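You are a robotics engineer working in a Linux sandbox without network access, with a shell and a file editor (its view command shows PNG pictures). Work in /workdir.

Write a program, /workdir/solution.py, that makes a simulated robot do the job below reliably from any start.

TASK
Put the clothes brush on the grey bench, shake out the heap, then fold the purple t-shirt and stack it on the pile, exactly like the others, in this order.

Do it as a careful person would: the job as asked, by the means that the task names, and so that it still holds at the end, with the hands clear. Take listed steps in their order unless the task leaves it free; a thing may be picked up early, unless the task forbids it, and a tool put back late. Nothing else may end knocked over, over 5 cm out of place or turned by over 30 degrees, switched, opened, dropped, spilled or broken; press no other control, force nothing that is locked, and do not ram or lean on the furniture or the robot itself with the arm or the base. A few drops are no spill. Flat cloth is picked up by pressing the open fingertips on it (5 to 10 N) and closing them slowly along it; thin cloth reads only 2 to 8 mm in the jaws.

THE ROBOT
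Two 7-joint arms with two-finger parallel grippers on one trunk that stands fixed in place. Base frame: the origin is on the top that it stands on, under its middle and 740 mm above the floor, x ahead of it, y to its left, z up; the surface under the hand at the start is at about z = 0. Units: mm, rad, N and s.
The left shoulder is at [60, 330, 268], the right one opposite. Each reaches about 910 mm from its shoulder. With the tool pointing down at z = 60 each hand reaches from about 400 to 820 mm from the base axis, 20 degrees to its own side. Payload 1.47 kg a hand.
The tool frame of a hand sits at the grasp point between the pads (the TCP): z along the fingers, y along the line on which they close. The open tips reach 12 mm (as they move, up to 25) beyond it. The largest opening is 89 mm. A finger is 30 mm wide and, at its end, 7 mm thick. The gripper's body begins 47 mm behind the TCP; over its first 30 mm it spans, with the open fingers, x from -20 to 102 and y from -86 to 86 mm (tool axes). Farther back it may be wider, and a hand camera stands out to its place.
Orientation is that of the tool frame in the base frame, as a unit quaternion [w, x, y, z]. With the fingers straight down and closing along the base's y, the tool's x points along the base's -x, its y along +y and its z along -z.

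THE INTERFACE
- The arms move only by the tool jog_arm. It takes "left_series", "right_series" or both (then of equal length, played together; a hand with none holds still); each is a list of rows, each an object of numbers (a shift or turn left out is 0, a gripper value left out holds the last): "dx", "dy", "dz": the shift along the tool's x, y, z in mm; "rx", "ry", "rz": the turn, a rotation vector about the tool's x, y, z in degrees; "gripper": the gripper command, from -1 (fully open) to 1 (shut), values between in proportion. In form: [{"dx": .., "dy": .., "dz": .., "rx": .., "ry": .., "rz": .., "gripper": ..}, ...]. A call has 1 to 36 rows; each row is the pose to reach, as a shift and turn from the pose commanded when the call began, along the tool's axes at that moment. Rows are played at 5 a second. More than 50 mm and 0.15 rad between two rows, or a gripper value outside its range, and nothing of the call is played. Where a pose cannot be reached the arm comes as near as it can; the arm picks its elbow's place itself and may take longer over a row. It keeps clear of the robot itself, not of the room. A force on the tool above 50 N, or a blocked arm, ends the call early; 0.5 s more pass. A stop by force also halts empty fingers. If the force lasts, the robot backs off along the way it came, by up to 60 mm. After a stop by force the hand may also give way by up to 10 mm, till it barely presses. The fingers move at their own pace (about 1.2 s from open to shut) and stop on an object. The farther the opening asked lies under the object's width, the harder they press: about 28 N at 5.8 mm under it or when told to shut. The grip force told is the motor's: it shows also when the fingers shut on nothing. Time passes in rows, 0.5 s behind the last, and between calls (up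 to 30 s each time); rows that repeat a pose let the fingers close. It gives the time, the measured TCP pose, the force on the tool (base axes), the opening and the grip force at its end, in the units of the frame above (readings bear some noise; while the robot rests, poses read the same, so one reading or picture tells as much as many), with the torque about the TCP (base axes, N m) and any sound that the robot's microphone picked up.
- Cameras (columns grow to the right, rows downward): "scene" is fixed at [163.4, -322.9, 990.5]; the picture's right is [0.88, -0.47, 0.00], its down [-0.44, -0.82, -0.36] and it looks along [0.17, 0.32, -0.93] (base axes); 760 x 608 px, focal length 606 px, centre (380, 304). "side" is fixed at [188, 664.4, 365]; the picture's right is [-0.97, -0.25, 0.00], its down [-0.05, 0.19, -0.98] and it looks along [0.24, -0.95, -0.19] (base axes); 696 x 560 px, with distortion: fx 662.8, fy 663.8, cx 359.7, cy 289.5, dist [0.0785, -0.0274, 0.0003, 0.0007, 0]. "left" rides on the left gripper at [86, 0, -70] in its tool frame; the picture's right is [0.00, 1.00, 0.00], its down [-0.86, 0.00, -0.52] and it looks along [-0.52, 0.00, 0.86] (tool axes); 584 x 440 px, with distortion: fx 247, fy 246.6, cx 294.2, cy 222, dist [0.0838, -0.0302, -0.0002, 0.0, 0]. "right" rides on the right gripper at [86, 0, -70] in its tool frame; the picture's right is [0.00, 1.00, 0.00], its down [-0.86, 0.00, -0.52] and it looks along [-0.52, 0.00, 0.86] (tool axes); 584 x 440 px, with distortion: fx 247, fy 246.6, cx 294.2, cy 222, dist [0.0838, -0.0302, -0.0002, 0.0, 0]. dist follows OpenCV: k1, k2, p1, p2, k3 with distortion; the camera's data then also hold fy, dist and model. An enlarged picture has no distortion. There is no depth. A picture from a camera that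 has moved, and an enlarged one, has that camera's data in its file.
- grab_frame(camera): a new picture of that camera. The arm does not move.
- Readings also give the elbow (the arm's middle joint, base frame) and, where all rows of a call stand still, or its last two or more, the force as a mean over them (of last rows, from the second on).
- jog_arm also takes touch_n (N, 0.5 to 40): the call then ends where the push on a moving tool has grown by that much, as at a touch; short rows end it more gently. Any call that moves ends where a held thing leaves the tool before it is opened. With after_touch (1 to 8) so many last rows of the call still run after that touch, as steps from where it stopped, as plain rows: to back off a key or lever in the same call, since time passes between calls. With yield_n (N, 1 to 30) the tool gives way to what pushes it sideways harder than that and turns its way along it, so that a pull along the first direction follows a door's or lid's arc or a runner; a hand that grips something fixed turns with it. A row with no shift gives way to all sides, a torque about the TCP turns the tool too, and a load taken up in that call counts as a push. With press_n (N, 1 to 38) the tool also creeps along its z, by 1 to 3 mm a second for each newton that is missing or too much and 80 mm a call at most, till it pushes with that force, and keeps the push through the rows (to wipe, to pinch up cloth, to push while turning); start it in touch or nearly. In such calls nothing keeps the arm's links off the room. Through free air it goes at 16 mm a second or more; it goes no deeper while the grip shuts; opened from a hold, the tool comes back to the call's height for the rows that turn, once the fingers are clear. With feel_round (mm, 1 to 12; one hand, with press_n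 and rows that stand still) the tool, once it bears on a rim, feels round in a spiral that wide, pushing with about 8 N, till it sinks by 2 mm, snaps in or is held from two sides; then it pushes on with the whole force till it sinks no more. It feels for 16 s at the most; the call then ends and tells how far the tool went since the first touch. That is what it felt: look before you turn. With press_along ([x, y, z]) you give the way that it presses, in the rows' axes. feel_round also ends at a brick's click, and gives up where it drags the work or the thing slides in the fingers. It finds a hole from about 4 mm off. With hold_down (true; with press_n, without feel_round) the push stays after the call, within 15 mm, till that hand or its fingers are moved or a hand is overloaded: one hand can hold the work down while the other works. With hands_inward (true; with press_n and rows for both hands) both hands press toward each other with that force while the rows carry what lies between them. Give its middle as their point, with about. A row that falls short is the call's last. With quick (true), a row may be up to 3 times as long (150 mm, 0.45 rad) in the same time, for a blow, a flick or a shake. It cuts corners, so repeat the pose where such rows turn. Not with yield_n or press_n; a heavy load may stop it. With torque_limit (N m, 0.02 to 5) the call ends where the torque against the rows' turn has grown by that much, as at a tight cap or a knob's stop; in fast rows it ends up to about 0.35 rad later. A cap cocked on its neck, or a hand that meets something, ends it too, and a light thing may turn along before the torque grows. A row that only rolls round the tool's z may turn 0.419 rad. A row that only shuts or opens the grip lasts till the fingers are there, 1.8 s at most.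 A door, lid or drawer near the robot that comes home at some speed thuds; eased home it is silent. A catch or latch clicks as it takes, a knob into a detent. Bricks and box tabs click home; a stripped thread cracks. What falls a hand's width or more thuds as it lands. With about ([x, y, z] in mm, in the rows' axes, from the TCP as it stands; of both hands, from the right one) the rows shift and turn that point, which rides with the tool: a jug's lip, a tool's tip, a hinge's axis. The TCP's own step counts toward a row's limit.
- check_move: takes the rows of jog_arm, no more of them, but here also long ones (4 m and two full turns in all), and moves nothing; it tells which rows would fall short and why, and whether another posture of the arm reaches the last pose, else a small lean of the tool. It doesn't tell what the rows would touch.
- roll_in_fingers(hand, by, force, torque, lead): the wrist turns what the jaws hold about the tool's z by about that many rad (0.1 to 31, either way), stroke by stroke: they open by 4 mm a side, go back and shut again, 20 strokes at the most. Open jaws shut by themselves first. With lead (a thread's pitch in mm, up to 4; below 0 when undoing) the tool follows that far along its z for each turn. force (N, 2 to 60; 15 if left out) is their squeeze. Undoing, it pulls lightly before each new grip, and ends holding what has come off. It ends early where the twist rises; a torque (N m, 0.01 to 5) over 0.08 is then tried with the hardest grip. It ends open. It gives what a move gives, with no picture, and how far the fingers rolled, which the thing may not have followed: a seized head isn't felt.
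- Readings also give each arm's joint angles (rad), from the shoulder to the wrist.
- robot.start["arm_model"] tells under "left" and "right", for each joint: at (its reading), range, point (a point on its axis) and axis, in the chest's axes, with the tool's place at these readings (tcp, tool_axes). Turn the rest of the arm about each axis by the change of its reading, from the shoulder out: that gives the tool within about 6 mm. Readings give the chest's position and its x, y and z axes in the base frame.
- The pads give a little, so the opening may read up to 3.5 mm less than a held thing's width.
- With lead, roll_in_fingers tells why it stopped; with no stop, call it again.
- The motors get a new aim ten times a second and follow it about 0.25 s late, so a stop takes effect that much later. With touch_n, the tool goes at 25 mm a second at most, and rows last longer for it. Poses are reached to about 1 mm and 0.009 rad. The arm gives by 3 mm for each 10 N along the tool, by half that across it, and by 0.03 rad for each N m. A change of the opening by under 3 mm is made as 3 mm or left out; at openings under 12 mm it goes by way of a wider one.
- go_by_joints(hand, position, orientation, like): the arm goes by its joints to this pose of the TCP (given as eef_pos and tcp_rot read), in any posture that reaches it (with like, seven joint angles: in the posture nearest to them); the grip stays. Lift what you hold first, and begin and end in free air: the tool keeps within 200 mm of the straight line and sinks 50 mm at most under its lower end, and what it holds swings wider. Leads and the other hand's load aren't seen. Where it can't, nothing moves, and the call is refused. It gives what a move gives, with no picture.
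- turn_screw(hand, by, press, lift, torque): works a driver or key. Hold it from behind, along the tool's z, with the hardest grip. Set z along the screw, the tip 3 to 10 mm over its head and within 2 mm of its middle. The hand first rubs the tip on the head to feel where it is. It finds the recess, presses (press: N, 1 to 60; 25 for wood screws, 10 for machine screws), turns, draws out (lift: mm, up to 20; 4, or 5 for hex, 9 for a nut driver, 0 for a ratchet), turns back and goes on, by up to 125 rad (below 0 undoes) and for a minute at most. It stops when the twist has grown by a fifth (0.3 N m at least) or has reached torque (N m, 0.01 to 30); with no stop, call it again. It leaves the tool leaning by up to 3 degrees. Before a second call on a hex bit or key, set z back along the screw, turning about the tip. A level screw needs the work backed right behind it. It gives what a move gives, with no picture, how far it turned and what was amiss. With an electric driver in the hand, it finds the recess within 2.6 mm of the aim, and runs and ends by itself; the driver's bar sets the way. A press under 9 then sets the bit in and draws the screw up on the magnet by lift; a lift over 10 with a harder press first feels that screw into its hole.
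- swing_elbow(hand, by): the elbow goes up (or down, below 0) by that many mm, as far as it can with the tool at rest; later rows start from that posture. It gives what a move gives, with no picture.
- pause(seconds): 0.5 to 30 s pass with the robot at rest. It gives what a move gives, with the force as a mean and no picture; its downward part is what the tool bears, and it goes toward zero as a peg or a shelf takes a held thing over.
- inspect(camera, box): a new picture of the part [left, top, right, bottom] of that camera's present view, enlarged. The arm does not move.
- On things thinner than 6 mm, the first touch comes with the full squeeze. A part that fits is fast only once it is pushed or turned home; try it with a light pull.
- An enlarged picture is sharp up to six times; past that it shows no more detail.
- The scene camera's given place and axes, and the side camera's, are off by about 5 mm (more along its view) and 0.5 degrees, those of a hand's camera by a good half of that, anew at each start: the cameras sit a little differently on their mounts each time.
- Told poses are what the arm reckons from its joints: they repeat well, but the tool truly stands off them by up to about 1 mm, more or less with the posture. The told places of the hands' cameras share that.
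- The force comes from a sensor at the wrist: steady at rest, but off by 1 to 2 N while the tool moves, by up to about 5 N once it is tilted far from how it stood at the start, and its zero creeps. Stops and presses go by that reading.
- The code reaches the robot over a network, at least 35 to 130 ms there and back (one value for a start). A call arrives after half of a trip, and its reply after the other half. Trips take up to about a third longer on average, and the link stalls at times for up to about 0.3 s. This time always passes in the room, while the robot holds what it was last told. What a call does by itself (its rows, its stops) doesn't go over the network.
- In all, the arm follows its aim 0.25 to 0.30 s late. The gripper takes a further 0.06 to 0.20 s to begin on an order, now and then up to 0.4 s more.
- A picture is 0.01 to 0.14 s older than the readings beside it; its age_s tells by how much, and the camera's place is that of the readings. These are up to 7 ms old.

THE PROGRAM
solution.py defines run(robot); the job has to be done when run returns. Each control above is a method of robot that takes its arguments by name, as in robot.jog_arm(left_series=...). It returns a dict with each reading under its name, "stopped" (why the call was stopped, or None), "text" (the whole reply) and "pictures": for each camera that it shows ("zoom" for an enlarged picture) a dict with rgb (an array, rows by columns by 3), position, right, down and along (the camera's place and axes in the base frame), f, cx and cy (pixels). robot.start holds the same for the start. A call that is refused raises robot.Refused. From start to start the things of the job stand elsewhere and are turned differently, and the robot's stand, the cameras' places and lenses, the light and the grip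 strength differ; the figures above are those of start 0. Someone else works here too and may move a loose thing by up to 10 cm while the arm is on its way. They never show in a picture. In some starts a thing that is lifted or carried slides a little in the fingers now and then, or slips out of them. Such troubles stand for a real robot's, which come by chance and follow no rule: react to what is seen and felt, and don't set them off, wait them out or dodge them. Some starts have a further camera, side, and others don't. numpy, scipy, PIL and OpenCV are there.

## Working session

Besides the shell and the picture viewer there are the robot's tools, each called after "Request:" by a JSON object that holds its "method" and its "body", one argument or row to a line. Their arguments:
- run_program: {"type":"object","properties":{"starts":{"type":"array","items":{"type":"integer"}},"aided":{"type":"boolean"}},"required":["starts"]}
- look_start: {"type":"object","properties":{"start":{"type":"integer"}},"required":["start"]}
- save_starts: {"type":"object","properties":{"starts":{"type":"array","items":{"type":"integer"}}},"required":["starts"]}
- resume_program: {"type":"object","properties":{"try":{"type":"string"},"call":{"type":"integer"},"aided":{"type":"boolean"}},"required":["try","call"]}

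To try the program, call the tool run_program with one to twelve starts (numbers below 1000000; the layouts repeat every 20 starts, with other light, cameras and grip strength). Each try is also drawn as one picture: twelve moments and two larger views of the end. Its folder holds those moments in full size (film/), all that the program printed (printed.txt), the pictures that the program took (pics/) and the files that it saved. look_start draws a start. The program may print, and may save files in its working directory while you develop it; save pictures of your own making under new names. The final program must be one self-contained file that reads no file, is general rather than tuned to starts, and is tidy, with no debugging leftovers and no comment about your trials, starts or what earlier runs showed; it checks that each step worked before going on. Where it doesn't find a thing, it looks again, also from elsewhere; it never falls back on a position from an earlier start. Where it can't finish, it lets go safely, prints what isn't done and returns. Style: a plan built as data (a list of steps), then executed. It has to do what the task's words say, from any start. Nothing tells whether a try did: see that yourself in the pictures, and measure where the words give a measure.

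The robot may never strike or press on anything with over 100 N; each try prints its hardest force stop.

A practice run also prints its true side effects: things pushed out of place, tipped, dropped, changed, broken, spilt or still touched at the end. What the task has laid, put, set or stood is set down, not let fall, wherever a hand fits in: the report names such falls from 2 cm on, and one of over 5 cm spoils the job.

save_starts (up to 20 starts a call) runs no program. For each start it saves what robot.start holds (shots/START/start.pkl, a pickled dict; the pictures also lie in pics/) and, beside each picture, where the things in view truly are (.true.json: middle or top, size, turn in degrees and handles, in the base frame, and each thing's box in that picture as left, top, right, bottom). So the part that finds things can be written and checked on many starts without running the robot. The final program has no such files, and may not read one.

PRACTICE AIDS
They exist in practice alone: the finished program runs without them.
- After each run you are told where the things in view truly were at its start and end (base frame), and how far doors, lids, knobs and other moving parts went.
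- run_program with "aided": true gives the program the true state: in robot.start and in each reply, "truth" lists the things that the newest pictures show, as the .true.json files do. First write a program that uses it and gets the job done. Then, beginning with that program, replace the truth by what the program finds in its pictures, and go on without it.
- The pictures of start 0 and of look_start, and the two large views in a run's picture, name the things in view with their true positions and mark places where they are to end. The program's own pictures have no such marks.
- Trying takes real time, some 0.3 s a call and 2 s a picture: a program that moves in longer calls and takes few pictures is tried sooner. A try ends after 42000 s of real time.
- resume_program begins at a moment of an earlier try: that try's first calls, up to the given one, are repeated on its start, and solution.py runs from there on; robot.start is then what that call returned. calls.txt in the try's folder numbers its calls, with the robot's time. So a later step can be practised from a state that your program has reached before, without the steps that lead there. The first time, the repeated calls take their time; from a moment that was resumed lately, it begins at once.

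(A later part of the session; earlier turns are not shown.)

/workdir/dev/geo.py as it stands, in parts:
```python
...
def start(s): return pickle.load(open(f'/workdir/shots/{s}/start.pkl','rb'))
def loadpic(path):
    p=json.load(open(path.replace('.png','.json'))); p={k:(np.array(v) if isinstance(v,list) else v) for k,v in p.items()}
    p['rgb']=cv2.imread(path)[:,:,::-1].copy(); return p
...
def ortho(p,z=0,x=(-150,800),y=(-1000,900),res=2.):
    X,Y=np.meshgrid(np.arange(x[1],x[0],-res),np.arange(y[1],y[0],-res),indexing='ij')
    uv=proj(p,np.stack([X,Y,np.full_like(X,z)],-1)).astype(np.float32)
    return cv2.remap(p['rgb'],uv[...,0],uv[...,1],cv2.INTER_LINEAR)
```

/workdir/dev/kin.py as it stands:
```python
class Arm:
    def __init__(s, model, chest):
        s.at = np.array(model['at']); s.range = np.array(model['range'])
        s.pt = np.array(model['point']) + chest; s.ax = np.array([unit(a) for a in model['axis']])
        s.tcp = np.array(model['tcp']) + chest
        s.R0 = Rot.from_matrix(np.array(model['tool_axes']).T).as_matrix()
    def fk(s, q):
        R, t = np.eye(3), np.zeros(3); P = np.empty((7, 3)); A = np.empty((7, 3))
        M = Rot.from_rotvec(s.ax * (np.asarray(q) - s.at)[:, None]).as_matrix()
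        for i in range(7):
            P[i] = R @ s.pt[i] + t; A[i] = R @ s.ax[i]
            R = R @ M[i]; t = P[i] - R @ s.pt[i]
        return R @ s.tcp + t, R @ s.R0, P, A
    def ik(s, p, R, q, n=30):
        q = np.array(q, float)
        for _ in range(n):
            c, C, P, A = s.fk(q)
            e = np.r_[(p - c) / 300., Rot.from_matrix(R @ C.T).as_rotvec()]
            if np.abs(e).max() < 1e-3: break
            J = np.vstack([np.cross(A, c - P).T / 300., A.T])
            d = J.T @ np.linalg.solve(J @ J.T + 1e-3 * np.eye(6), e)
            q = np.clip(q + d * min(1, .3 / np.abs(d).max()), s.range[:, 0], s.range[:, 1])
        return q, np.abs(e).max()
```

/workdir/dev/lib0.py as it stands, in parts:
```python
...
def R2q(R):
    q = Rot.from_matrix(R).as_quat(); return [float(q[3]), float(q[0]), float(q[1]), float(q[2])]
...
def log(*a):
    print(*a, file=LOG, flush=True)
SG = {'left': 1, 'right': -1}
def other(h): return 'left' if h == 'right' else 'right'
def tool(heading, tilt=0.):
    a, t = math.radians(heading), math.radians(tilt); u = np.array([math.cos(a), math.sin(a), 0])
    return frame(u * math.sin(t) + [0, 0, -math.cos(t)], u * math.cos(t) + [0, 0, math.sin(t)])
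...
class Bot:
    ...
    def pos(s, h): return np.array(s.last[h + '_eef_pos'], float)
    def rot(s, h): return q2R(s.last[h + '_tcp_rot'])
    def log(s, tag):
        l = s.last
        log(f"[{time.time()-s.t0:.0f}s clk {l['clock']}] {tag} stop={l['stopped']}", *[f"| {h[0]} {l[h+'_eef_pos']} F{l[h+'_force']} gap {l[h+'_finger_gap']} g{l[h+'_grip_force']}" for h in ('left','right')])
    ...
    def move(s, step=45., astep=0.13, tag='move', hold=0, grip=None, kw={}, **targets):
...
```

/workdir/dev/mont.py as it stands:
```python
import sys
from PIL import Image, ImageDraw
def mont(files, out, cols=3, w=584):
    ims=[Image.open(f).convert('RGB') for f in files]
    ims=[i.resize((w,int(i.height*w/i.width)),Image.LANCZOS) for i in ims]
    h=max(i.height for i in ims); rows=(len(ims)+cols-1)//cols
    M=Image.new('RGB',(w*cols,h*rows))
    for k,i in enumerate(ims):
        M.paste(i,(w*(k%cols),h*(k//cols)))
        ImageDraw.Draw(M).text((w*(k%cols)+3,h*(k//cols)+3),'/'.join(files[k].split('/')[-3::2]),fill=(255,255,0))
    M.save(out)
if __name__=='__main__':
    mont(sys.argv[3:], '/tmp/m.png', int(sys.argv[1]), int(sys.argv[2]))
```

```bash
cd /workdir; cat > /tmp/a.py <<'E'
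import re,glob,numpy as np,itertools
D={}
for f in glob.glob('runs/00[346]_*/log.txt')+glob.glob('runs/00[346]_*/printed.txt'):
    for l in open(f):
        m=re.match(r'pic \w+ (\(.*\))',l)
        if m:
            try: C,n,o=eval(m.group(1))
            except: continue
            P=np.array(C+[n])
            for i,j in itertools.combinations(range(5),2): D.setdefault((i,j),[]).append(np.linalg.norm(P[i]-P[j]))
for k,v in D.items(): print(k,np.round(sorted(set(np.round(v)))[::-1][:8]))
E
python3 /tmp/a.py; tail -14 runs/006_start3/log.txt | cut -c1-230; grep -n "stop=[^N]" runs/006_start{3,10,13,18}/log.txt | cut -c1-420; grep -n "brush\|gap" runs/006_start10/log.txt | sed -n 3,12p | cut -c1-250; cat shots/0/pics/000_scene.true.json | head -c 2500
```

```text
(0, 1) [466. 457. 446. 444. 440. 438. 435. 434.]
(0, 2) [729. 726. 713. 712. 704. 700. 681. 674.]
(0, 3) [570. 553. 547. 542. 537. 536. 530. 529.]
(0, 4) [716. 689. 684. 652. 651. 644. 643. 595.]
(1, 2) [567. 564. 551. 549. 547. 544. 534. 533.]
(1, 3) [777. 772. 771. 770. 764. 762. 760. 759.]
(1, 4) [711. 699. 695. 671. 670. 661. 660. 658.]
(2, 3) [700. 696. 694. 693. 689. 672. 657. 649.]
(2, 4) [388. 386. 385. 384. 383. 381. 376. 374.]
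(3, 4) [384. 383. 381. 375. 374. 373. 369. 368.]
WIDTH 683.6
pic scene ([[269.0, -169.0, 579.0], [285.0, 75.0, 334.0], [271.0, 505.0, 591.0], [313.0, 10.0, 187.0]], [316.0, 353.0, 314.0], 0.1)
pic side ([[269.0, -169.0, 579.0], [285.0, 73.0, 331.0], [271.0, 505.0, 591.0], [313.0, 9.0, 186.0]], [316.0, 353.0, 314.0], 0.1)
[4006s clk 183.0] move stop=None | l [200.2, 498.2, 619.1] F[1.4, -1.3, -0.7] gap 4.8 g19.0 | r [199.8, -174.2, 619.4] F[0.3, 1.9, -1.1] gap 4.8 g28.0
[4066s clk 187.6] move stop=None | l [594.4, 498.7, 133.3] F[0.5, -1.0, -0.1] gap 4.8 g18.5 | r [595.1, -173.7, 133.0] F[0.3, 1.7, -0.4] gap 4.8 g27.9
[4088s clk 189.0] move stop=stopped in row 3 (right hand): the force on the tool passed its limit at 50 N (the readings are from after the stop); the commanded pose is now the measured one | l [626.8, 499.1, 44.6] F[0.7, -0.4, -0.
pic scene ([[614.0, -165.0, 9.0], [461.0, 72.0, 17.0], [622.0, 501.0, 16.0], [395.0, 8.0, 1.0]], [489.0, 354.0, 2.0], 0.42)
pic side ([[614.0, -165.0, 9.0], [461.0, 72.0, 17.0], [622.0, 500.0, 16.0], [395.0, 8.0, 1.0]], [489.0, 354.0, 2.0], 0.43)
[4122s clk 191.6] grip stop=None | l [627.4, 498.2, 44.5] F[0.5, 0.0, 0.1] gap 50.0 g0.1 | r [627.8, -175.3, 45.4] F[0.2, -0.2, -0.2] gap 50.0 g0.1
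[4138s clk 194.6] move stop=None | l [332.4, 461.7, 381.3] F[0.7, 0.3, 0.1] gap 88.8 g0.0 | r [330.2, -137.9, 379.9] F[0.2, 0.0, -0.2] gap 88.8 g0.1
pic scene ([[614.0, -195.0, 12.0], [461.0, 72.0, 17.0], [640.0, 509.0, 7.0], [395.0, 8.0, 1.0]], [489.0, 354.0, 2.0], 0.44)
pic left ([[614.0, -195.0, 12.0], [461.0, 72.0, 17.0], [640.0, 509.0, 7.0], [395.0, 8.0, 1.0]], [489.0, 354.0, 2.0], 0.44)
pic right ([[614.0, -195.0, 12.0], [461.0, 72.0, 17.0], [640.0, 509.0, 7.0], [395.0, 8.0, 1.0]], [489.0, 354.0, 2.0], 0.44)
pic side ([[614.0, -195.0, 12.0], [461.0, 72.0, 17.0], [640.0, 509.0, 7.0], [395.0, 8.0, 1.0]], [489.0, 354.0, 2.0], 0.44)
runs/006_start3/log.txt:20:[68s clk 46.0] move stop=stopped in row 5 (right hand): the force on the tool changed by as much as was asked; the commanded pose now lies on the row's line, as far along as the tool got | l [200.0, 598.7, 348.8] F[0.3, -0.1, -0.2] gap 88.8 g0.1 | r [364.6, -572.1, 87.3] F[-0.1, 0.1, -2.3] gap 2.8 g25.0
runs/006_start3/log.txt:73:[3546s clk 154.1] move stop=stopped in row 4 (left hand): the force on the tool changed by as much as was asked; the commanded pose now lies on the row's line, as far along as the tool got | l [260.9, 452.0, 621.0] F[1.3, -3.7, 0.1] gap 4.4 g27.7 | r [261.6, -130.5, 618.5] F[-0.2, 4.3, -1.0] gap 4.8 g28.1
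runs/006_start3/log.txt:92:[3988s clk 181.8] move stop=stopped in row 19 (left hand): the force on the tool changed by as much as was asked; the commanded pose now lies on the row's line, as far along as the tool got | l [261.0, 503.6, 619.2] F[0.7, -1.6, -0.6] gap 4.8 g18.7 | r [261.6, -180.0, 620.4] F[0.4, 2.7, -1.4] gap 4.8 g27.8
runs/006_start3/log.txt:98:[4088s clk 189.0] move stop=stopped in row 3 (right hand): the force on the tool passed its limit at 50 N (the readings are from after the stop); the commanded pose is now the measured one | l [626.8, 499.1, 44.6] F[0.7, -0.4, -0.1] gap 4.8 g19.0 | r [627.7, -175.1, 45.2] F[0.5, 1.6, -0.6] gap 4.8 g26.9
runs/006_start10/log.txt:6:[19s clk 12.1] move stop=stopped in row 5 (right hand): the force on the tool passed its limit at 50 N (the readings are from after the stop); the commanded pose is now the measured one | l [380.3, 329.8, 350.2] F[-0.3, 0.4, 0.4] gap 88.9 g0.0 | r [379.9, -331.9, 89.5] F[0.4, 0.5, 2.8] gap 75.2 g0.9
runs/006_start10/log.txt:20:[79s clk 45.7] move stop=stopped in row 9 (right hand): the force on the tool changed by as much as was asked; the commanded pose now lies on the row's line, as far along as the tool got | l [200.5, 599.4, 350.6] F[0.0, 0.1, 0.0] gap 88.9 g0.1 | r [354.3, -580.7, 81.6] F[0.1, 0.2, 3.2] gap 4.6 g25.8
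runs/006_start13/log.txt:20:[69s clk 44.6] move stop=stopped in row 3 (left hand): the force on the tool changed by as much as was asked; the commanded pose now lies on the row's line, as far along as the tool got | l [349.4, -286.5, 98.9] F[0.4, -1.2, 1.2] gap 3.2 g21.9 | r [300.6, -623.1, 329.7] F[0.3, -0.3, -0.1] gap 70.4 g0.0
runs/006_start13/log.txt:76:[3628s clk 147.7] move stop=stopped in row 6 (left hand): the force on the tool changed by as much as was asked; the commanded pose now lies on the row's line, as far along as the tool got | l [261.5, 506.8, 620.8] F[-0.2, -3.6, -1.3] gap 5.2 g15.2 | r [259.5, -81.6, 620.5] F[-0.3, 2.9, -0.6] gap 5.2 g24.8
runs/006_start18/log.txt:20:[73s clk 45.6] move stop=stopped in row 5 (right hand): the force on the tool changed by as much as was asked; the commanded pose now lies on the row's line, as far along as the tool got | l [199.5, 599.6, 349.6] F[-0.1, -0.2, -0.4] gap 88.8 g0.1 | r [376.4, -594.6, 87.1] F[0.7, 0.1, -0.6] gap 2.8 g23.2
runs/006_start18/log.txt:73:[3302s clk 141.8] move stop=stopped in row 8 (left hand): the force on the tool changed by as much as was asked; the commanded pose now lies on the row's line, as far along as the tool got | l [260.4, 446.6, 619.7] F[0.1, -2.4, -1.0] gap 4.0 g25.8 | r [258.3, -224.5, 618.2] F[0.6, 0.8, -1.1] gap 5.6 g19.9
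runs/006_start18/log.txt:92:[3827s clk 171.6] move stop=stopped in row 3 (right hand): the held thing left the tool; the commanded pose is now the measured one | l [255.9, 382.6, 620.4] F[-0.3, -0.1, -2.3] gap 4.0 g21.7 | r [259.5, -159.1, 620.5] F[0.8, -1.6, -0.5] gap 0.0 g7.1
4:[10s clk 8.6] move stop=None | l [380.4, 329.7, 350.3] F[-0.2, 0.3, 0.3] gap 88.9 g0.0 | r [380.6, -330.3, 349.6] F[0.1, -0.1, 0.3] gap 88.9 g0.1
5:[15s clk 10.3] move stop=None | l [380.3, 329.8, 350.2] F[-0.1, 0.3, 0.3] gap 88.9 g0.1 | r [378.3, -330.1, 200.2] F[0.0, 0.4, 0.0] gap 74.9 g0.0
6:[19s clk 12.1] move stop=stopped in row 5 (right hand): the force on the tool passed its limit at 50 N (the readings are from after the stop); the commanded pose is now the measured one | l [380.3, 329.8, 350.2] F[-0.3, 0.4, 0.4] gap 88.9 g0.0 | r 
7:[25s clk 14.1] grip stop=None | l [380.3, 329.8, 350.2] F[-0.2, 0.3, 0.3] gap 88.9 g0.0 | r [381.9, -330.8, 93.4] F[-0.8, 3.3, 10.0] gap 0.0 g23.1
8:[28s clk 15.1] move stop=None | l [380.4, 329.7, 350.1] F[-0.1, 0.0, 0.4] gap 88.9 g0.1 | r [377.0, -332.1, 125.4] F[0.5, 0.3, 0.1] gap 0.0 g22.7
9:[33s clk 17.9] move stop=None | l [380.3, 329.7, 350.1] F[-0.3, 0.2, 0.5] gap 88.9 g0.1 | r [526.5, -762.7, 130.4] F[0.2, -0.7, 0.6] gap 0.0 g22.5
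10:[35s clk 19.5] move stop=None | l [380.3, 329.8, 350.2] F[-0.1, 0.3, 0.4] gap 88.9 g0.0 | r [524.4, -763.3, 29.0] F[0.1, -0.2, 0.3] gap 0.0 g22.6
11:[37s clk 21.3] grip stop=None | l [380.3, 329.7, 350.2] F[-0.3, 0.5, 0.3] gap 88.9 g0.1 | r [524.2, -763.0, 28.5] F[0.1, -0.1, 0.1] gap 69.5 g0.0
12:[39s clk 23.4] move stop=None | l [380.3, 329.7, 350.2] F[-0.2, 0.4, 0.2] gap 88.9 g0.1 | r [525.9, -762.9, 278.6] F[0.0, 0.2, 0.2] gap 69.5 g0.1
13:[43s clk 26.4] move stop=None | l [200.2, 599.6, 349.8] F[-0.1, -0.2, -0.2] gap 88.9 g0.0 | r [525.8, -763.0, 277.8] F[0.0, 0.2, 0.3] gap 69.5 g0.0
{"time_s": 0.0, "things": [{"name": "clothes brush", "centre": [345.0, -422.0, 59.0], "size": [126.0, 42.0, 30.0], "yaw": -9.0, "tilt": 0, "foot_top_z": [44.0, 74.0], "box": [491, 523, 580, 578]}, {"name": "grey bench", "top": [345.0, -253.0, 0.0], "size": [1380.0, 780.0], "yaw": -90.0}, {"name": "purple t-shirt", "centre": [337.0, -20.0, 44.0], "corners": [[247.0, 51.0, 3.0], [271.0, -165.0, 7.0], [445.0, -91.0, 10.0], [400.0, 55.0, 62.0]], "top_z": 144.0, "own_corners": [[243.0, -28.0, 3.0], [347.0, -2.0, 2.0], [256.0, -145.0, 12.0], [268.0, 39.0, 1.0]], "lies_open": 0.12, "neck": [446.0, -52.0, 4.0], "box": [325, 252, 470, 419]}, {"name": "laundry tray", "centre": [478.0, 282.0, 25.0], "size": [310.0, 230.0, 50.0], "yaw": -161.0, "tilt": 0, "foot_top_z": [0.0, 50.0], "box": [283, 82, 481, 247]}, {"name": "folded pink t-shirt", "centre": [363.0, -523.0, 34.0], "size": [286.0, 372.0, 20.0], "yaw": -92.0, "tilt": 0, "foot_top_z": [25.0, 44.0], "box": [428, 496, 663, 608]}, {"name": "folded grey t-shirt", "centre": [379.0, -522.0, 14.0], "size": [286.0, 372.0, 20.0], "yaw": -95.0, "tilt": 0, "foot_top_z": [1.0, 27.0], "box": [430, 495, 570, 573]}, {"name": "shirt board", "centre": [369.0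, -519.0, 3.0], "size": [320.0, 390.0, 5.0], "yaw": -93.0, "tilt": 0, "foot_top_z": [0.0, 5.0], "box": [407, 487, 728, 608]}]}
```

```bash
cd /workdir; python3 dev/mont.py 4 460 runs/006_start{0,7,13,18}/pics/00{5_left,6_right}.png runs/005_start4/pics/*_left.png | head -1; ls runs/005_start4/pics/*.png
```

```text
runs/005_start4/pics/000_left.png
runs/005_start4/pics/000_right.png
runs/005_start4/pics/000_scene.png
runs/005_start4/pics/000_side.png
runs/005_start4/pics/005_right.png
runs/005_start4/pics/017_right.png
runs/005_start4/pics/021_left.png
runs/005_start4/pics/026_side.png
runs/005_start4/pics/027_left.png
```

View /tmp/m.png

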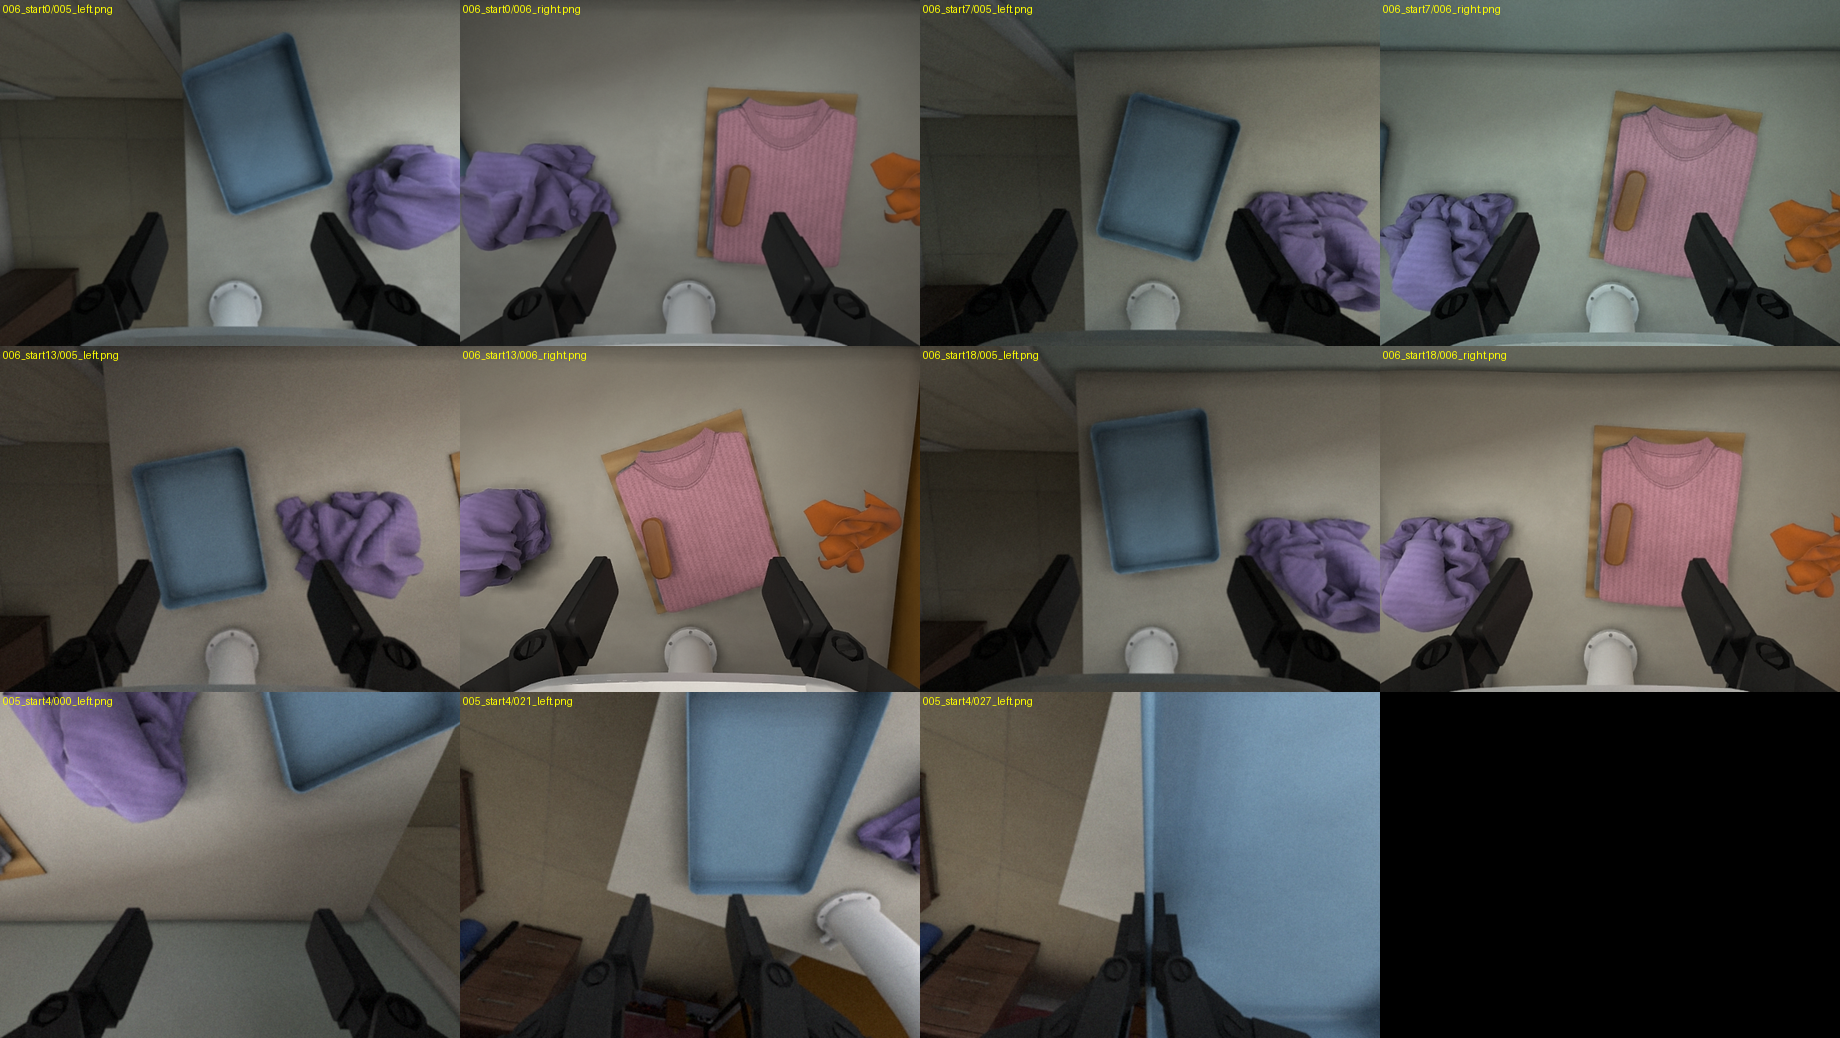

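```bash
cd /workdir; grep -h -i "short\|reach" runs/005_start*/log.txt runs/005_start*/printed.txt runs/002*/printed.txt | cut -c1-520 | head -8; cat > /tmp/a.py <<'E'
import sys; sys.path.insert(0,'dev')
from geo import *
s=start(0); print(s.keys()); import pprint
for h in ('left','right'): print({k:np.round(v,3).tolist() for k,v in s['arm_model'][h].items()})
p=loadpic('runs/006_start18/pics/006_right.png'); print({k:v for k,v in p.items() if k!='rgb'})
im=ortho(p,44,(150,650),(-700,-200),.6); cv2.imwrite('/tmp/m.png',im[:,:,::-1])
E
python3 /tmp/a.py
```

```text
{'stopped': None, 'text': 'every row is in reach', 'every row is in reach': '', 'truth': [{'name': 'clothes brush', 'centre': [345.0, -422.0, 59.0], 'size': [126.0, 42.0, 30.0], 'yaw': -9.0, 'tilt': 0, 'foot_top_z': [44.0, 74.0]}, {'name': 'grey bench', 'top': [345.0, -253.0, 0.0], 'size': [1380.0, 780.0], 'yaw': -90.0}, {'name': 'purple t-shirt', 'centre': [337.0, -20.0, 44.0], 'corners': [[247.0, 51.0, 3.0], [271.0, -165.0, 7.0], [445.0, -91.0, 10.0], [400.0, 55.0, 62.0]], 'top_z': 144.0, 'own_corners': [[243.0, 
{'stopped': None, 'text': 'left hand would fall short: row 2 (row 2: joint 4 at its end (1 is at the shoulder); short by 139.0 mm and 0.0 rad; no clear posture reaches the last pose from here)', 'left hand would fall short': 'row 2 (row 2: joint 4 at its end (1 is at the shoulder); short by 139.0 mm and 0.0 rad; no clear posture reaches the last pose from here)', 'truth': [{'name': 'clothes brush', 'centre': [345.0, -422.0, 59.0], 'size': [126.0, 42.0, 30.0], 'yaw': -9.0, 'tilt': 0, 'foot_top_z': [44.0, 74.0]}, {'n
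HD 0 y -450 left hand would fall short: row 1, 2, 3, 4, 5, 6, 7, 8, 9, 10, 11, 12, 13, 14, 15, 16, 17 (row 1: the arm is stretched; short by 207.0 mm and 0.0 rad; no clear posture reaches the last pose from here)
HD 0 y -300 left hand would fall short: row 1, 2, 3, 4, 13, 14, 15, 16, 17 (row 1: the arm is stretched; short by 51.0 mm and 0.0 rad; no clear posture reaches the last pose from here)
HD 0 y -150 every row is in reach
HD 0 y 0 left hand would fall short: row 17 (row 17: the arm would meet the robot's body; short by 25.0 mm and 0.0 rad; no clear posture reaches the last pose from here; it does with the tool turned by [0.0, 0.262, 0.0] rad about the base axes)
HD 0 y 100 every row is in reach
HD 0 y 200 left hand would fall short: row 13, 14, 15, 16, 17 (row 13: the arm would meet the robot's body; short by 18.0 mm and 0.0 rad; no clear posture reaches the last pose from here; it does with the tool turned by [0.524, 0.0, 0.0] rad about the base axes)
dict_keys(['stopped', 'text', 'clock', 'left_eef_pos', 'left_tcp_rot', 'left_force', 'left_torque', 'left_finger_gap', 'left_grip_force', 'left_joint angles', 'left_elbow', 'right_eef_pos', 'right_tcp_rot', 'right_force', 'right_torque', 'right_finger_gap', 'right_grip_force', 'right_joint angles', 'right_elbow', 'chest position', 'chest axes', 'pictures', 'arm_model'])grep: runs/002*/printed.txt: No such file or directory
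Traceback (most recent call last):
  File "/tmp/a.py", line 4, in <module>
    for h in ('left','right'): print({k:np.round(v,3).tolist() for k,v in s['arm_model'][h].items()})
                                        ~~~~~~~~^^^^^
numpy._core._exceptions._UFuncOutputCastingError: Cannot cast ufunc 'multiply' output from dtype('float64') to dtype('bool') with casting rule 'same_kind'
```

View /tmp/m.png

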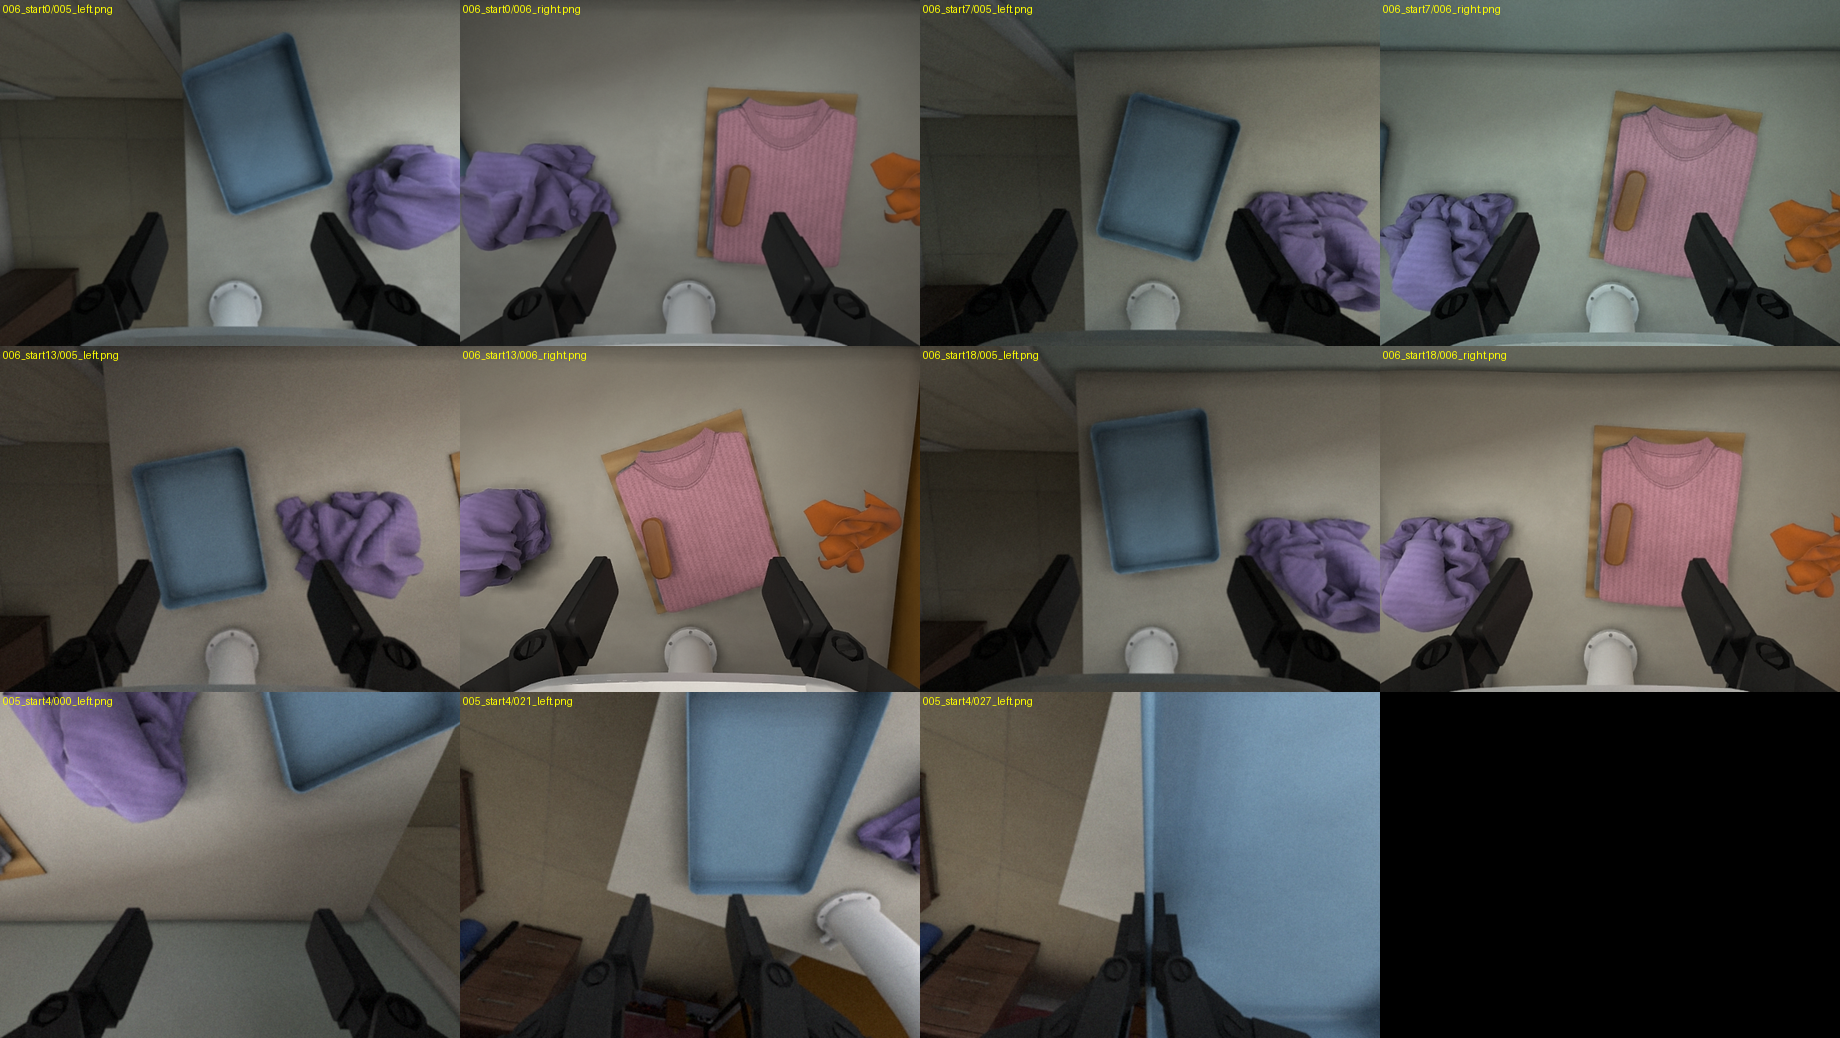

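```bash
cd /workdir; cat > /tmp/a.py <<'E'
import sys; sys.path.insert(0,'dev')
from geo import *
import os; os.chdir('/tmp'); exec(open('/workdir/dev/lib0.py').read()); exec(open('/workdir/dev/kin.py').read()); os.chdir('/workdir')
s=start(0); m=s['arm_model']['left']; print(m.keys(), np.round(m['range'],2).tolist())
A=Arm(m,np.array([0,0,268.])); c,R,P,ax=A.fk([0,0,0,1.2,0,1.2,0]); print(c.round(),R.round(2).tolist(),P.round().tolist(),ax.round(2).tolist())
p=loadpic('runs/006_start18/pics/006_right.png'); print({k:v for k,v in p.items() if k!='rgb'})
im=ortho(p,44,(150,650),(-700,-200),.8); cv2.imwrite('/tmp/m.png',im[:,:,::-1])
E
python3 /tmp/a.py
```

```text
dict_keys(['at', 'range', 'point', 'axis', 'slides', 'tcp', 'tool_axes']) [[-3.05, 3.05], [-2.02, 2.06], [-3.05, 3.05], [-0.05, 3.16], [-3.05, 3.05], [-1.66, 3.11], [-3.05, 3.05]]
[626. 330. 627.] [[0.74, 0.0, 0.68], [0.0, -1.0, 0.0], [0.68, -0.0, -0.74]] [[60.0, 330.0, 268.0], [60.0, 330.0, 268.0], [60.0, 330.0, 561.0], [113.0, 330.0, 561.0], [404.0, 330.0, 757.0], [404.0, 330.0, 757.0], [525.0, 330.0, 737.0]] [[0.0, 0.0, -1.0], [-0.0, 1.0, 0.0], [0.0, 0.0, -1.0], [-0.0, 1.0, 0.0], [-0.93, -0.0, -0.36], [-0.0, 1.0, -0.0], [-0.68, -0.0, 0.74]]
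{'position': array([ 428.3, -330.3,  449.8]), 'right': array([ 0.0032, -1.    , -0.0029]), 'down': array([-0.9949, -0.0034,  0.1011]), 'along': array([-0.1011,  0.0026, -0.9949]), 'f': 247.0, 'cx': 294.2, 'cy': 222.0, 'fy': 246.6, 'dist': array([ 0.0838, -0.0302, -0.0002,  0.    ,  0.    ]), 'model': 'radial', 'age_s': 0.027}
```

View /tmp/m.png

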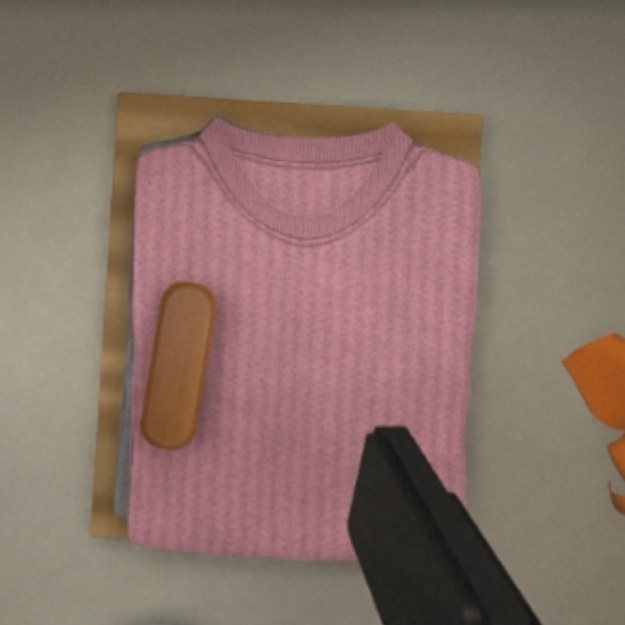

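```bash
cd /workdir; cat > dev/e5.py <<'E'
import re
def thing(r, name): return [t for t in r['truth'] if name in t['name']][0]
def radial(h, p): return math.degrees(math.atan2(p[1] - SG[h] * 330, p[0] - 60))
def need_tilt(h, p, reach=625):
    r = math.hypot(p[0] - 60, p[1] - SG[h] * 330)
    for t in range(0, 91, 3):
        a = math.radians(t)
        if math.hypot(r - 247 * math.sin(a) - 76 * math.cos(a), p[2] - 268 + 247 * math.cos(a) - 76 * math.sin(a)) < reach: return t
    return 75
def pose(h, p, heading, tilt=None):
    t = need_tilt(h, p) if tilt is None else tilt; r = radial(h, p)
    return np.array(p, float), tool(r, t) @ tool(r).T @ tool(heading)
def run(robot):
    b = Bot(robot); S = robot.start
    log('wall', time.time())
    for h in ('left', 'right'):
        b.last = robot.go_by_joints(hand=h, position=[380., SG[h] * 330., 400.], orientation=R2q(tool(0, 20)), like=[0, -0.2, 0, 1.9, 0, 1.4, 0]); b.log('joints')
    b.move(left=([380, 330, 400], tool(0, 40)), right=([380, -330, 400], tool(0, 40)))
    T = {t['name']: t for r in (S, robot.grab_frame(camera='left'), robot.grab_frame(camera='right')) for t in r['truth']}
    b.move(left=([380, 330, 350], tool(0)), right=([380, -330, 350], tool(0)))
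    def check(tag, **paths):
        a = {}
        for h, path in paths.items():
            p0, R0 = b.pos(h), b.rot(h)
            a[h + '_series'] = [dict(zip(('dx','dy','dz','rx','ry','rz'), map(float, [*(R0.T @ (p - p0)), *np.degrees(Rot.from_matrix(R0.T @ R).as_rotvec())]))) for p, R in path]
        t = time.time()
        try: x = robot.check_move(**a)['text']
        except Exception as e: x = 'ERR ' + str(e)
        log(tag, '%.1fs' % (time.time() - t), x.replace('would fall short', '').replace('no clear posture reaches the last pose from here', 'ncp')[:330])
    pl = T['folded pink t-shirt']; c = np.array(pl['centre'][:2]); yaw = pl['yaw'] + 90; yaw = (yaw + 90) % 180 - 90
    u = np.array([math.cos(math.radians(yaw)), math.sin(math.radians(yaw))]); v = np.array([-u[1], u[0]])
    log('pile', c, yaw)
    for off in ((0, 0), (20, 60), (30, 120), (40, 200)):
        for hl, hr in ((0, 0), (-90, 0), (-90, 90)):
            P = {h: [pose(h, [400, c[1] + 400 + SG[h] * 125, 420], hd)] + [pose(h, [*(c + off + SG[h] * 125 * v + s * u), z], yaw + hd) for s, z in ((170, 400), (60, 290), (-60, 170), (-120, 110), (-165, 70))] for h, hd in (('left', hl), ('right', hr))}
            check(f'T1 {off} {hl} {hr}', **P)
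    if abs(c[1] + 523) < 3:
        for y in range(-400, 501, 100):
            for hd in (0, -60 if y < 330 else 60):
                check(f'L y{y} hd{hd} x=400-15i', left=[pose('left', [400 - 15 * i, y, 25], hd) for i in range(1, 21)], right=[pose('right', [350, -650, 330], -45)] * 20)
    if abs(c[1] + 88) < 3:
        for y in (-100, 50, 200, 300, 390, 470):
            for near in ('left', 'right'):
                for hn, hf in ((0, 0), (90, 90), (90, 0), (0, 90)):
                    far = other(near); sg = lambda h: 1 if y > SG[h] * 330 else -1
                    check(f'NF y{y} near={near} {hn} {hf} xn=400-25i', **{near: [pose(near, [400 - 25 * i, y, 25], hn * sg(near)) for i in range(1, 10)], far: [pose(far, [656 - 25 * i, y, 25], hf * sg(far)) for i in range(1, 10)]})
    log('wall', time.time())
E
sh dev/mk.sh dev/lib0.py dev/e5.py 2>&1 || true; cat dev/mk.sh; head -3 solution.py; python3 -m py_compile solution.py
```

```text
cat: dev/lib0.py: No such file or directory
cat: dev/e5.py: No such file or directory
#!/bin/bash
cd /workdir/dev; cat "$@" > ../solution.py; python3 -m py_compile ../solution.py
```

```bash
cd /workdir; bash dev/mk.sh lib0.py e5.py; wc solution.py
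```

```text
 113  929 6641 solution.py
```

Request:
{"method": "run_program", "body": {
  "starts": [0,12,19,7],
  "aided": true
}}

```text
start 0: the program ran to its end; ended at 16 s after 38 calls; force stops 0; side effects: none; picture: runs/007_start0/film.png
truly, at the start (base frame, mm): clothes brush middle [345.0, -422.0, 59.0], turned -9.0 degrees; grey bench top [345.0, -253.0, 0.0], turned -90.0 degrees; purple t-shirt middle [337.0, -20.0, 44.0], its own corners (two of the hem, then the upper outer ends) [[243.0, -28.0, 3.0], [347.0, -2.0, 2.0], [256.0, -145.0, 12.0], [268.0, 39.0, 1.0]], the middle of its top edge [446.0, -52.0, 4.0], 12% lying open; laundry tray middle [478.0, 282.0, 25.0], turned -161.0 degrees; folded pink t-shirt middle [363.0, -523.0, 34.0], turned -92.0 degrees; folded grey t-shirt middle [379.0, -522.0, 14.0], turned -95.0 degrees; shirt board middle [369.0, -519.0, 3.0], turned -93.0 degrees
truly, at the end (base frame, mm): clothes brush middle [345.0, -422.0, 59.0], turned -9.0 degrees; grey bench top [345.0, -253.0, 0.0], turned -90.0 degrees; purple t-shirt middle [337.0, -20.0, 44.0], its own corners (two of the hem, then the upper outer ends) [[243.0, -28.0, 3.0], [347.0, -2.0, 2.0], [256.0, -145.0, 12.0], [268.0, 39.0, 1.0]], the middle of its top edge [446.0, -52.0, 4.0], 12% lying open; laundry tray middle [478.0, 282.0, 25.0], turned -161.0 degrees; folded pink t-shirt middle [363.0, -523.0, 34.0], turned -92.0 degrees; folded grey t-shirt middle [379.0, -522.0, 14.0], turned -95.0 degrees; shirt board middle [369.0, -519.0, 3.0], turned -93.0 degrees

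start 12: the program ran to its end; ended at 11 s after 18 calls; force stops 0; side effects: none; picture: runs/007_start12/film.png
truly, at the start (base frame, mm): clothes brush middle [302.0, -481.0, 59.0], turned -1.0 degrees; grey bench top [295.0, -303.0, 0.0], turned -90.0 degrees; purple t-shirt middle [287.0, -70.0, 44.0], its own corners (two of the hem, then the upper outer ends) [[193.0, -78.0, 3.0], [297.0, -52.0, 2.0], [206.0, -195.0, 12.0], [218.0, -11.0, 1.0]], the middle of its top edge [396.0, -102.0, 4.0], 12% lying open; folded pink t-shirt middle [335.0, -578.0, 34.0], turned -84.0 degrees; laundry tray middle [325.0, 215.0, 25.0], turned 166.0 degrees; folded grey t-shirt middle [349.0, -566.0, 14.0], turned -86.0 degrees; shirt board middle [341.0, -573.0, 3.0], turned -85.0 degrees
truly, at the end (base frame, mm): clothes brush middle [302.0, -481.0, 59.0], turned -1.0 degrees; grey bench top [295.0, -303.0, 0.0], turned -90.0 degrees; purple t-shirt middle [287.0, -70.0, 44.0], its own corners (two of the hem, then the upper outer ends) [[193.0, -78.0, 3.0], [297.0, -52.0, 2.0], [206.0, -195.0, 12.0], [218.0, -11.0, 1.0]], the middle of its top edge [396.0, -102.0, 4.0], 12% lying open; laundry tray middle [325.0, 215.0, 25.0], turned 166.0 degrees; folded pink t-shirt middle [335.0, -578.0, 34.0], turned -84.0 degrees; folded grey t-shirt middle [349.0, -566.0, 14.0], turned -86.0 degrees; shirt board middle [341.0, -573.0, 3.0], turned -85.0 degrees; door lever middle [722.0, 612.0, 281.0], turned to -0.0 degrees (shut 0.0, open 40.0)
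truly, parts that move: door lever turns from 0 (shut) to 40 (open) degrees: -0 at the start, -0 to -0 on the way, -0 at the end

start 19: the program ran to its end; ended at 12 s after 18 calls; force stops 0; side effects: none; picture: runs/007_start19/film.png
truly, at the start (base frame, mm): clothes brush middle [350.0, -455.0, 59.0], turned -19.0 degrees; grey bench top [345.0, -303.0, 0.0], turned -90.0 degrees; purple t-shirt middle [338.0, -94.0, 54.0], its own corners (two of the hem, then the upper outer ends) [[256.0, -56.0, 2.0], [280.0, -73.0, 2.0], [250.0, -143.0, 26.0], [261.0, -136.0, 1.0]], the middle of its top edge [367.0, -104.0, 87.0], 10% lying open; folded pink t-shirt middle [351.0, -557.0, 34.0], turned -102.0 degrees; folded grey t-shirt middle [366.0, -553.0, 14.0], turned -105.0 degrees; shirt board middle [358.0, -554.0, 3.0], turned -103.0 degrees; laundry tray middle [423.0, 168.0, 25.0], turned -171.0 degrees
truly, at the end (base frame, mm): clothes brush middle [350.0, -455.0, 59.0], turned -19.0 degrees; grey bench top [345.0, -303.0, 0.0], turned -90.0 degrees; purple t-shirt middle [338.0, -94.0, 54.0], its own corners (two of the hem, then the upper outer ends) [[256.0, -56.0, 2.0], [280.0, -73.0, 2.0], [250.0, -143.0, 26.0], [261.0, -136.0, 1.0]], the middle of its top edge [367.0, -104.0, 87.0], 10% lying open; laundry tray middle [423.0, 168.0, 25.0], turned -171.0 degrees; folded pink t-shirt middle [351.0, -557.0, 34.0], turned -102.0 degrees; folded grey t-shirt middle [366.0, -553.0, 14.0], turned -105.0 degrees; shirt board middle [358.0, -554.0, 3.0], turned -103.0 degrees

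start 7: the program ran to its end; ended at 12 s after 18 calls; force stops 0; side effects: none; picture: runs/007_start7/film.png
truly, at the start (base frame, mm): clothes brush middle [337.0, -364.0, 59.0], turned -15.0 degrees; grey bench top [245.0, -203.0, 0.0], turned -90.0 degrees; purple t-shirt middle [252.0, 9.0, 54.0], its own corners (two of the hem, then the upper outer ends) [[335.0, -30.0, 2.0], [310.0, -12.0, 2.0], [340.0, 57.0, 26.0], [329.0, 50.0, 1.0]], the middle of its top edge [223.0, 18.0, 87.0], 10% lying open; laundry tray middle [372.0, 302.0, 25.0], turned 164.0 degrees; folded pink t-shirt middle [345.0, -465.0, 34.0], turned -98.0 degrees; folded grey t-shirt middle [361.0, -466.0, 14.0], turned -100.0 degrees
truly, at the end (base frame, mm): clothes brush middle [337.0, -364.0, 59.0], turned -15.0 degrees; grey bench top [245.0, -203.0, 0.0], turned -90.0 degrees; purple t-shirt middle [252.0, 9.0, 54.0], its own corners (two of the hem, then the upper outer ends) [[335.0, -30.0, 2.0], [310.0, -12.0, 2.0], [340.0, 57.0, 26.0], [329.0, 50.0, 1.0]], the middle of its top edge [223.0, 18.0, 87.0], 10% lying open; laundry tray middle [372.0, 302.0, 25.0], turned 164.0 degrees; folded pink t-shirt middle [345.0, -465.0, 34.0], turned -98.0 degrees; folded grey t-shirt middle [361.0, -466.0, 14.0], turned -100.0 degrees; shirt board middle [352.0, -462.0, 3.0], turned -99.0 degrees
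```

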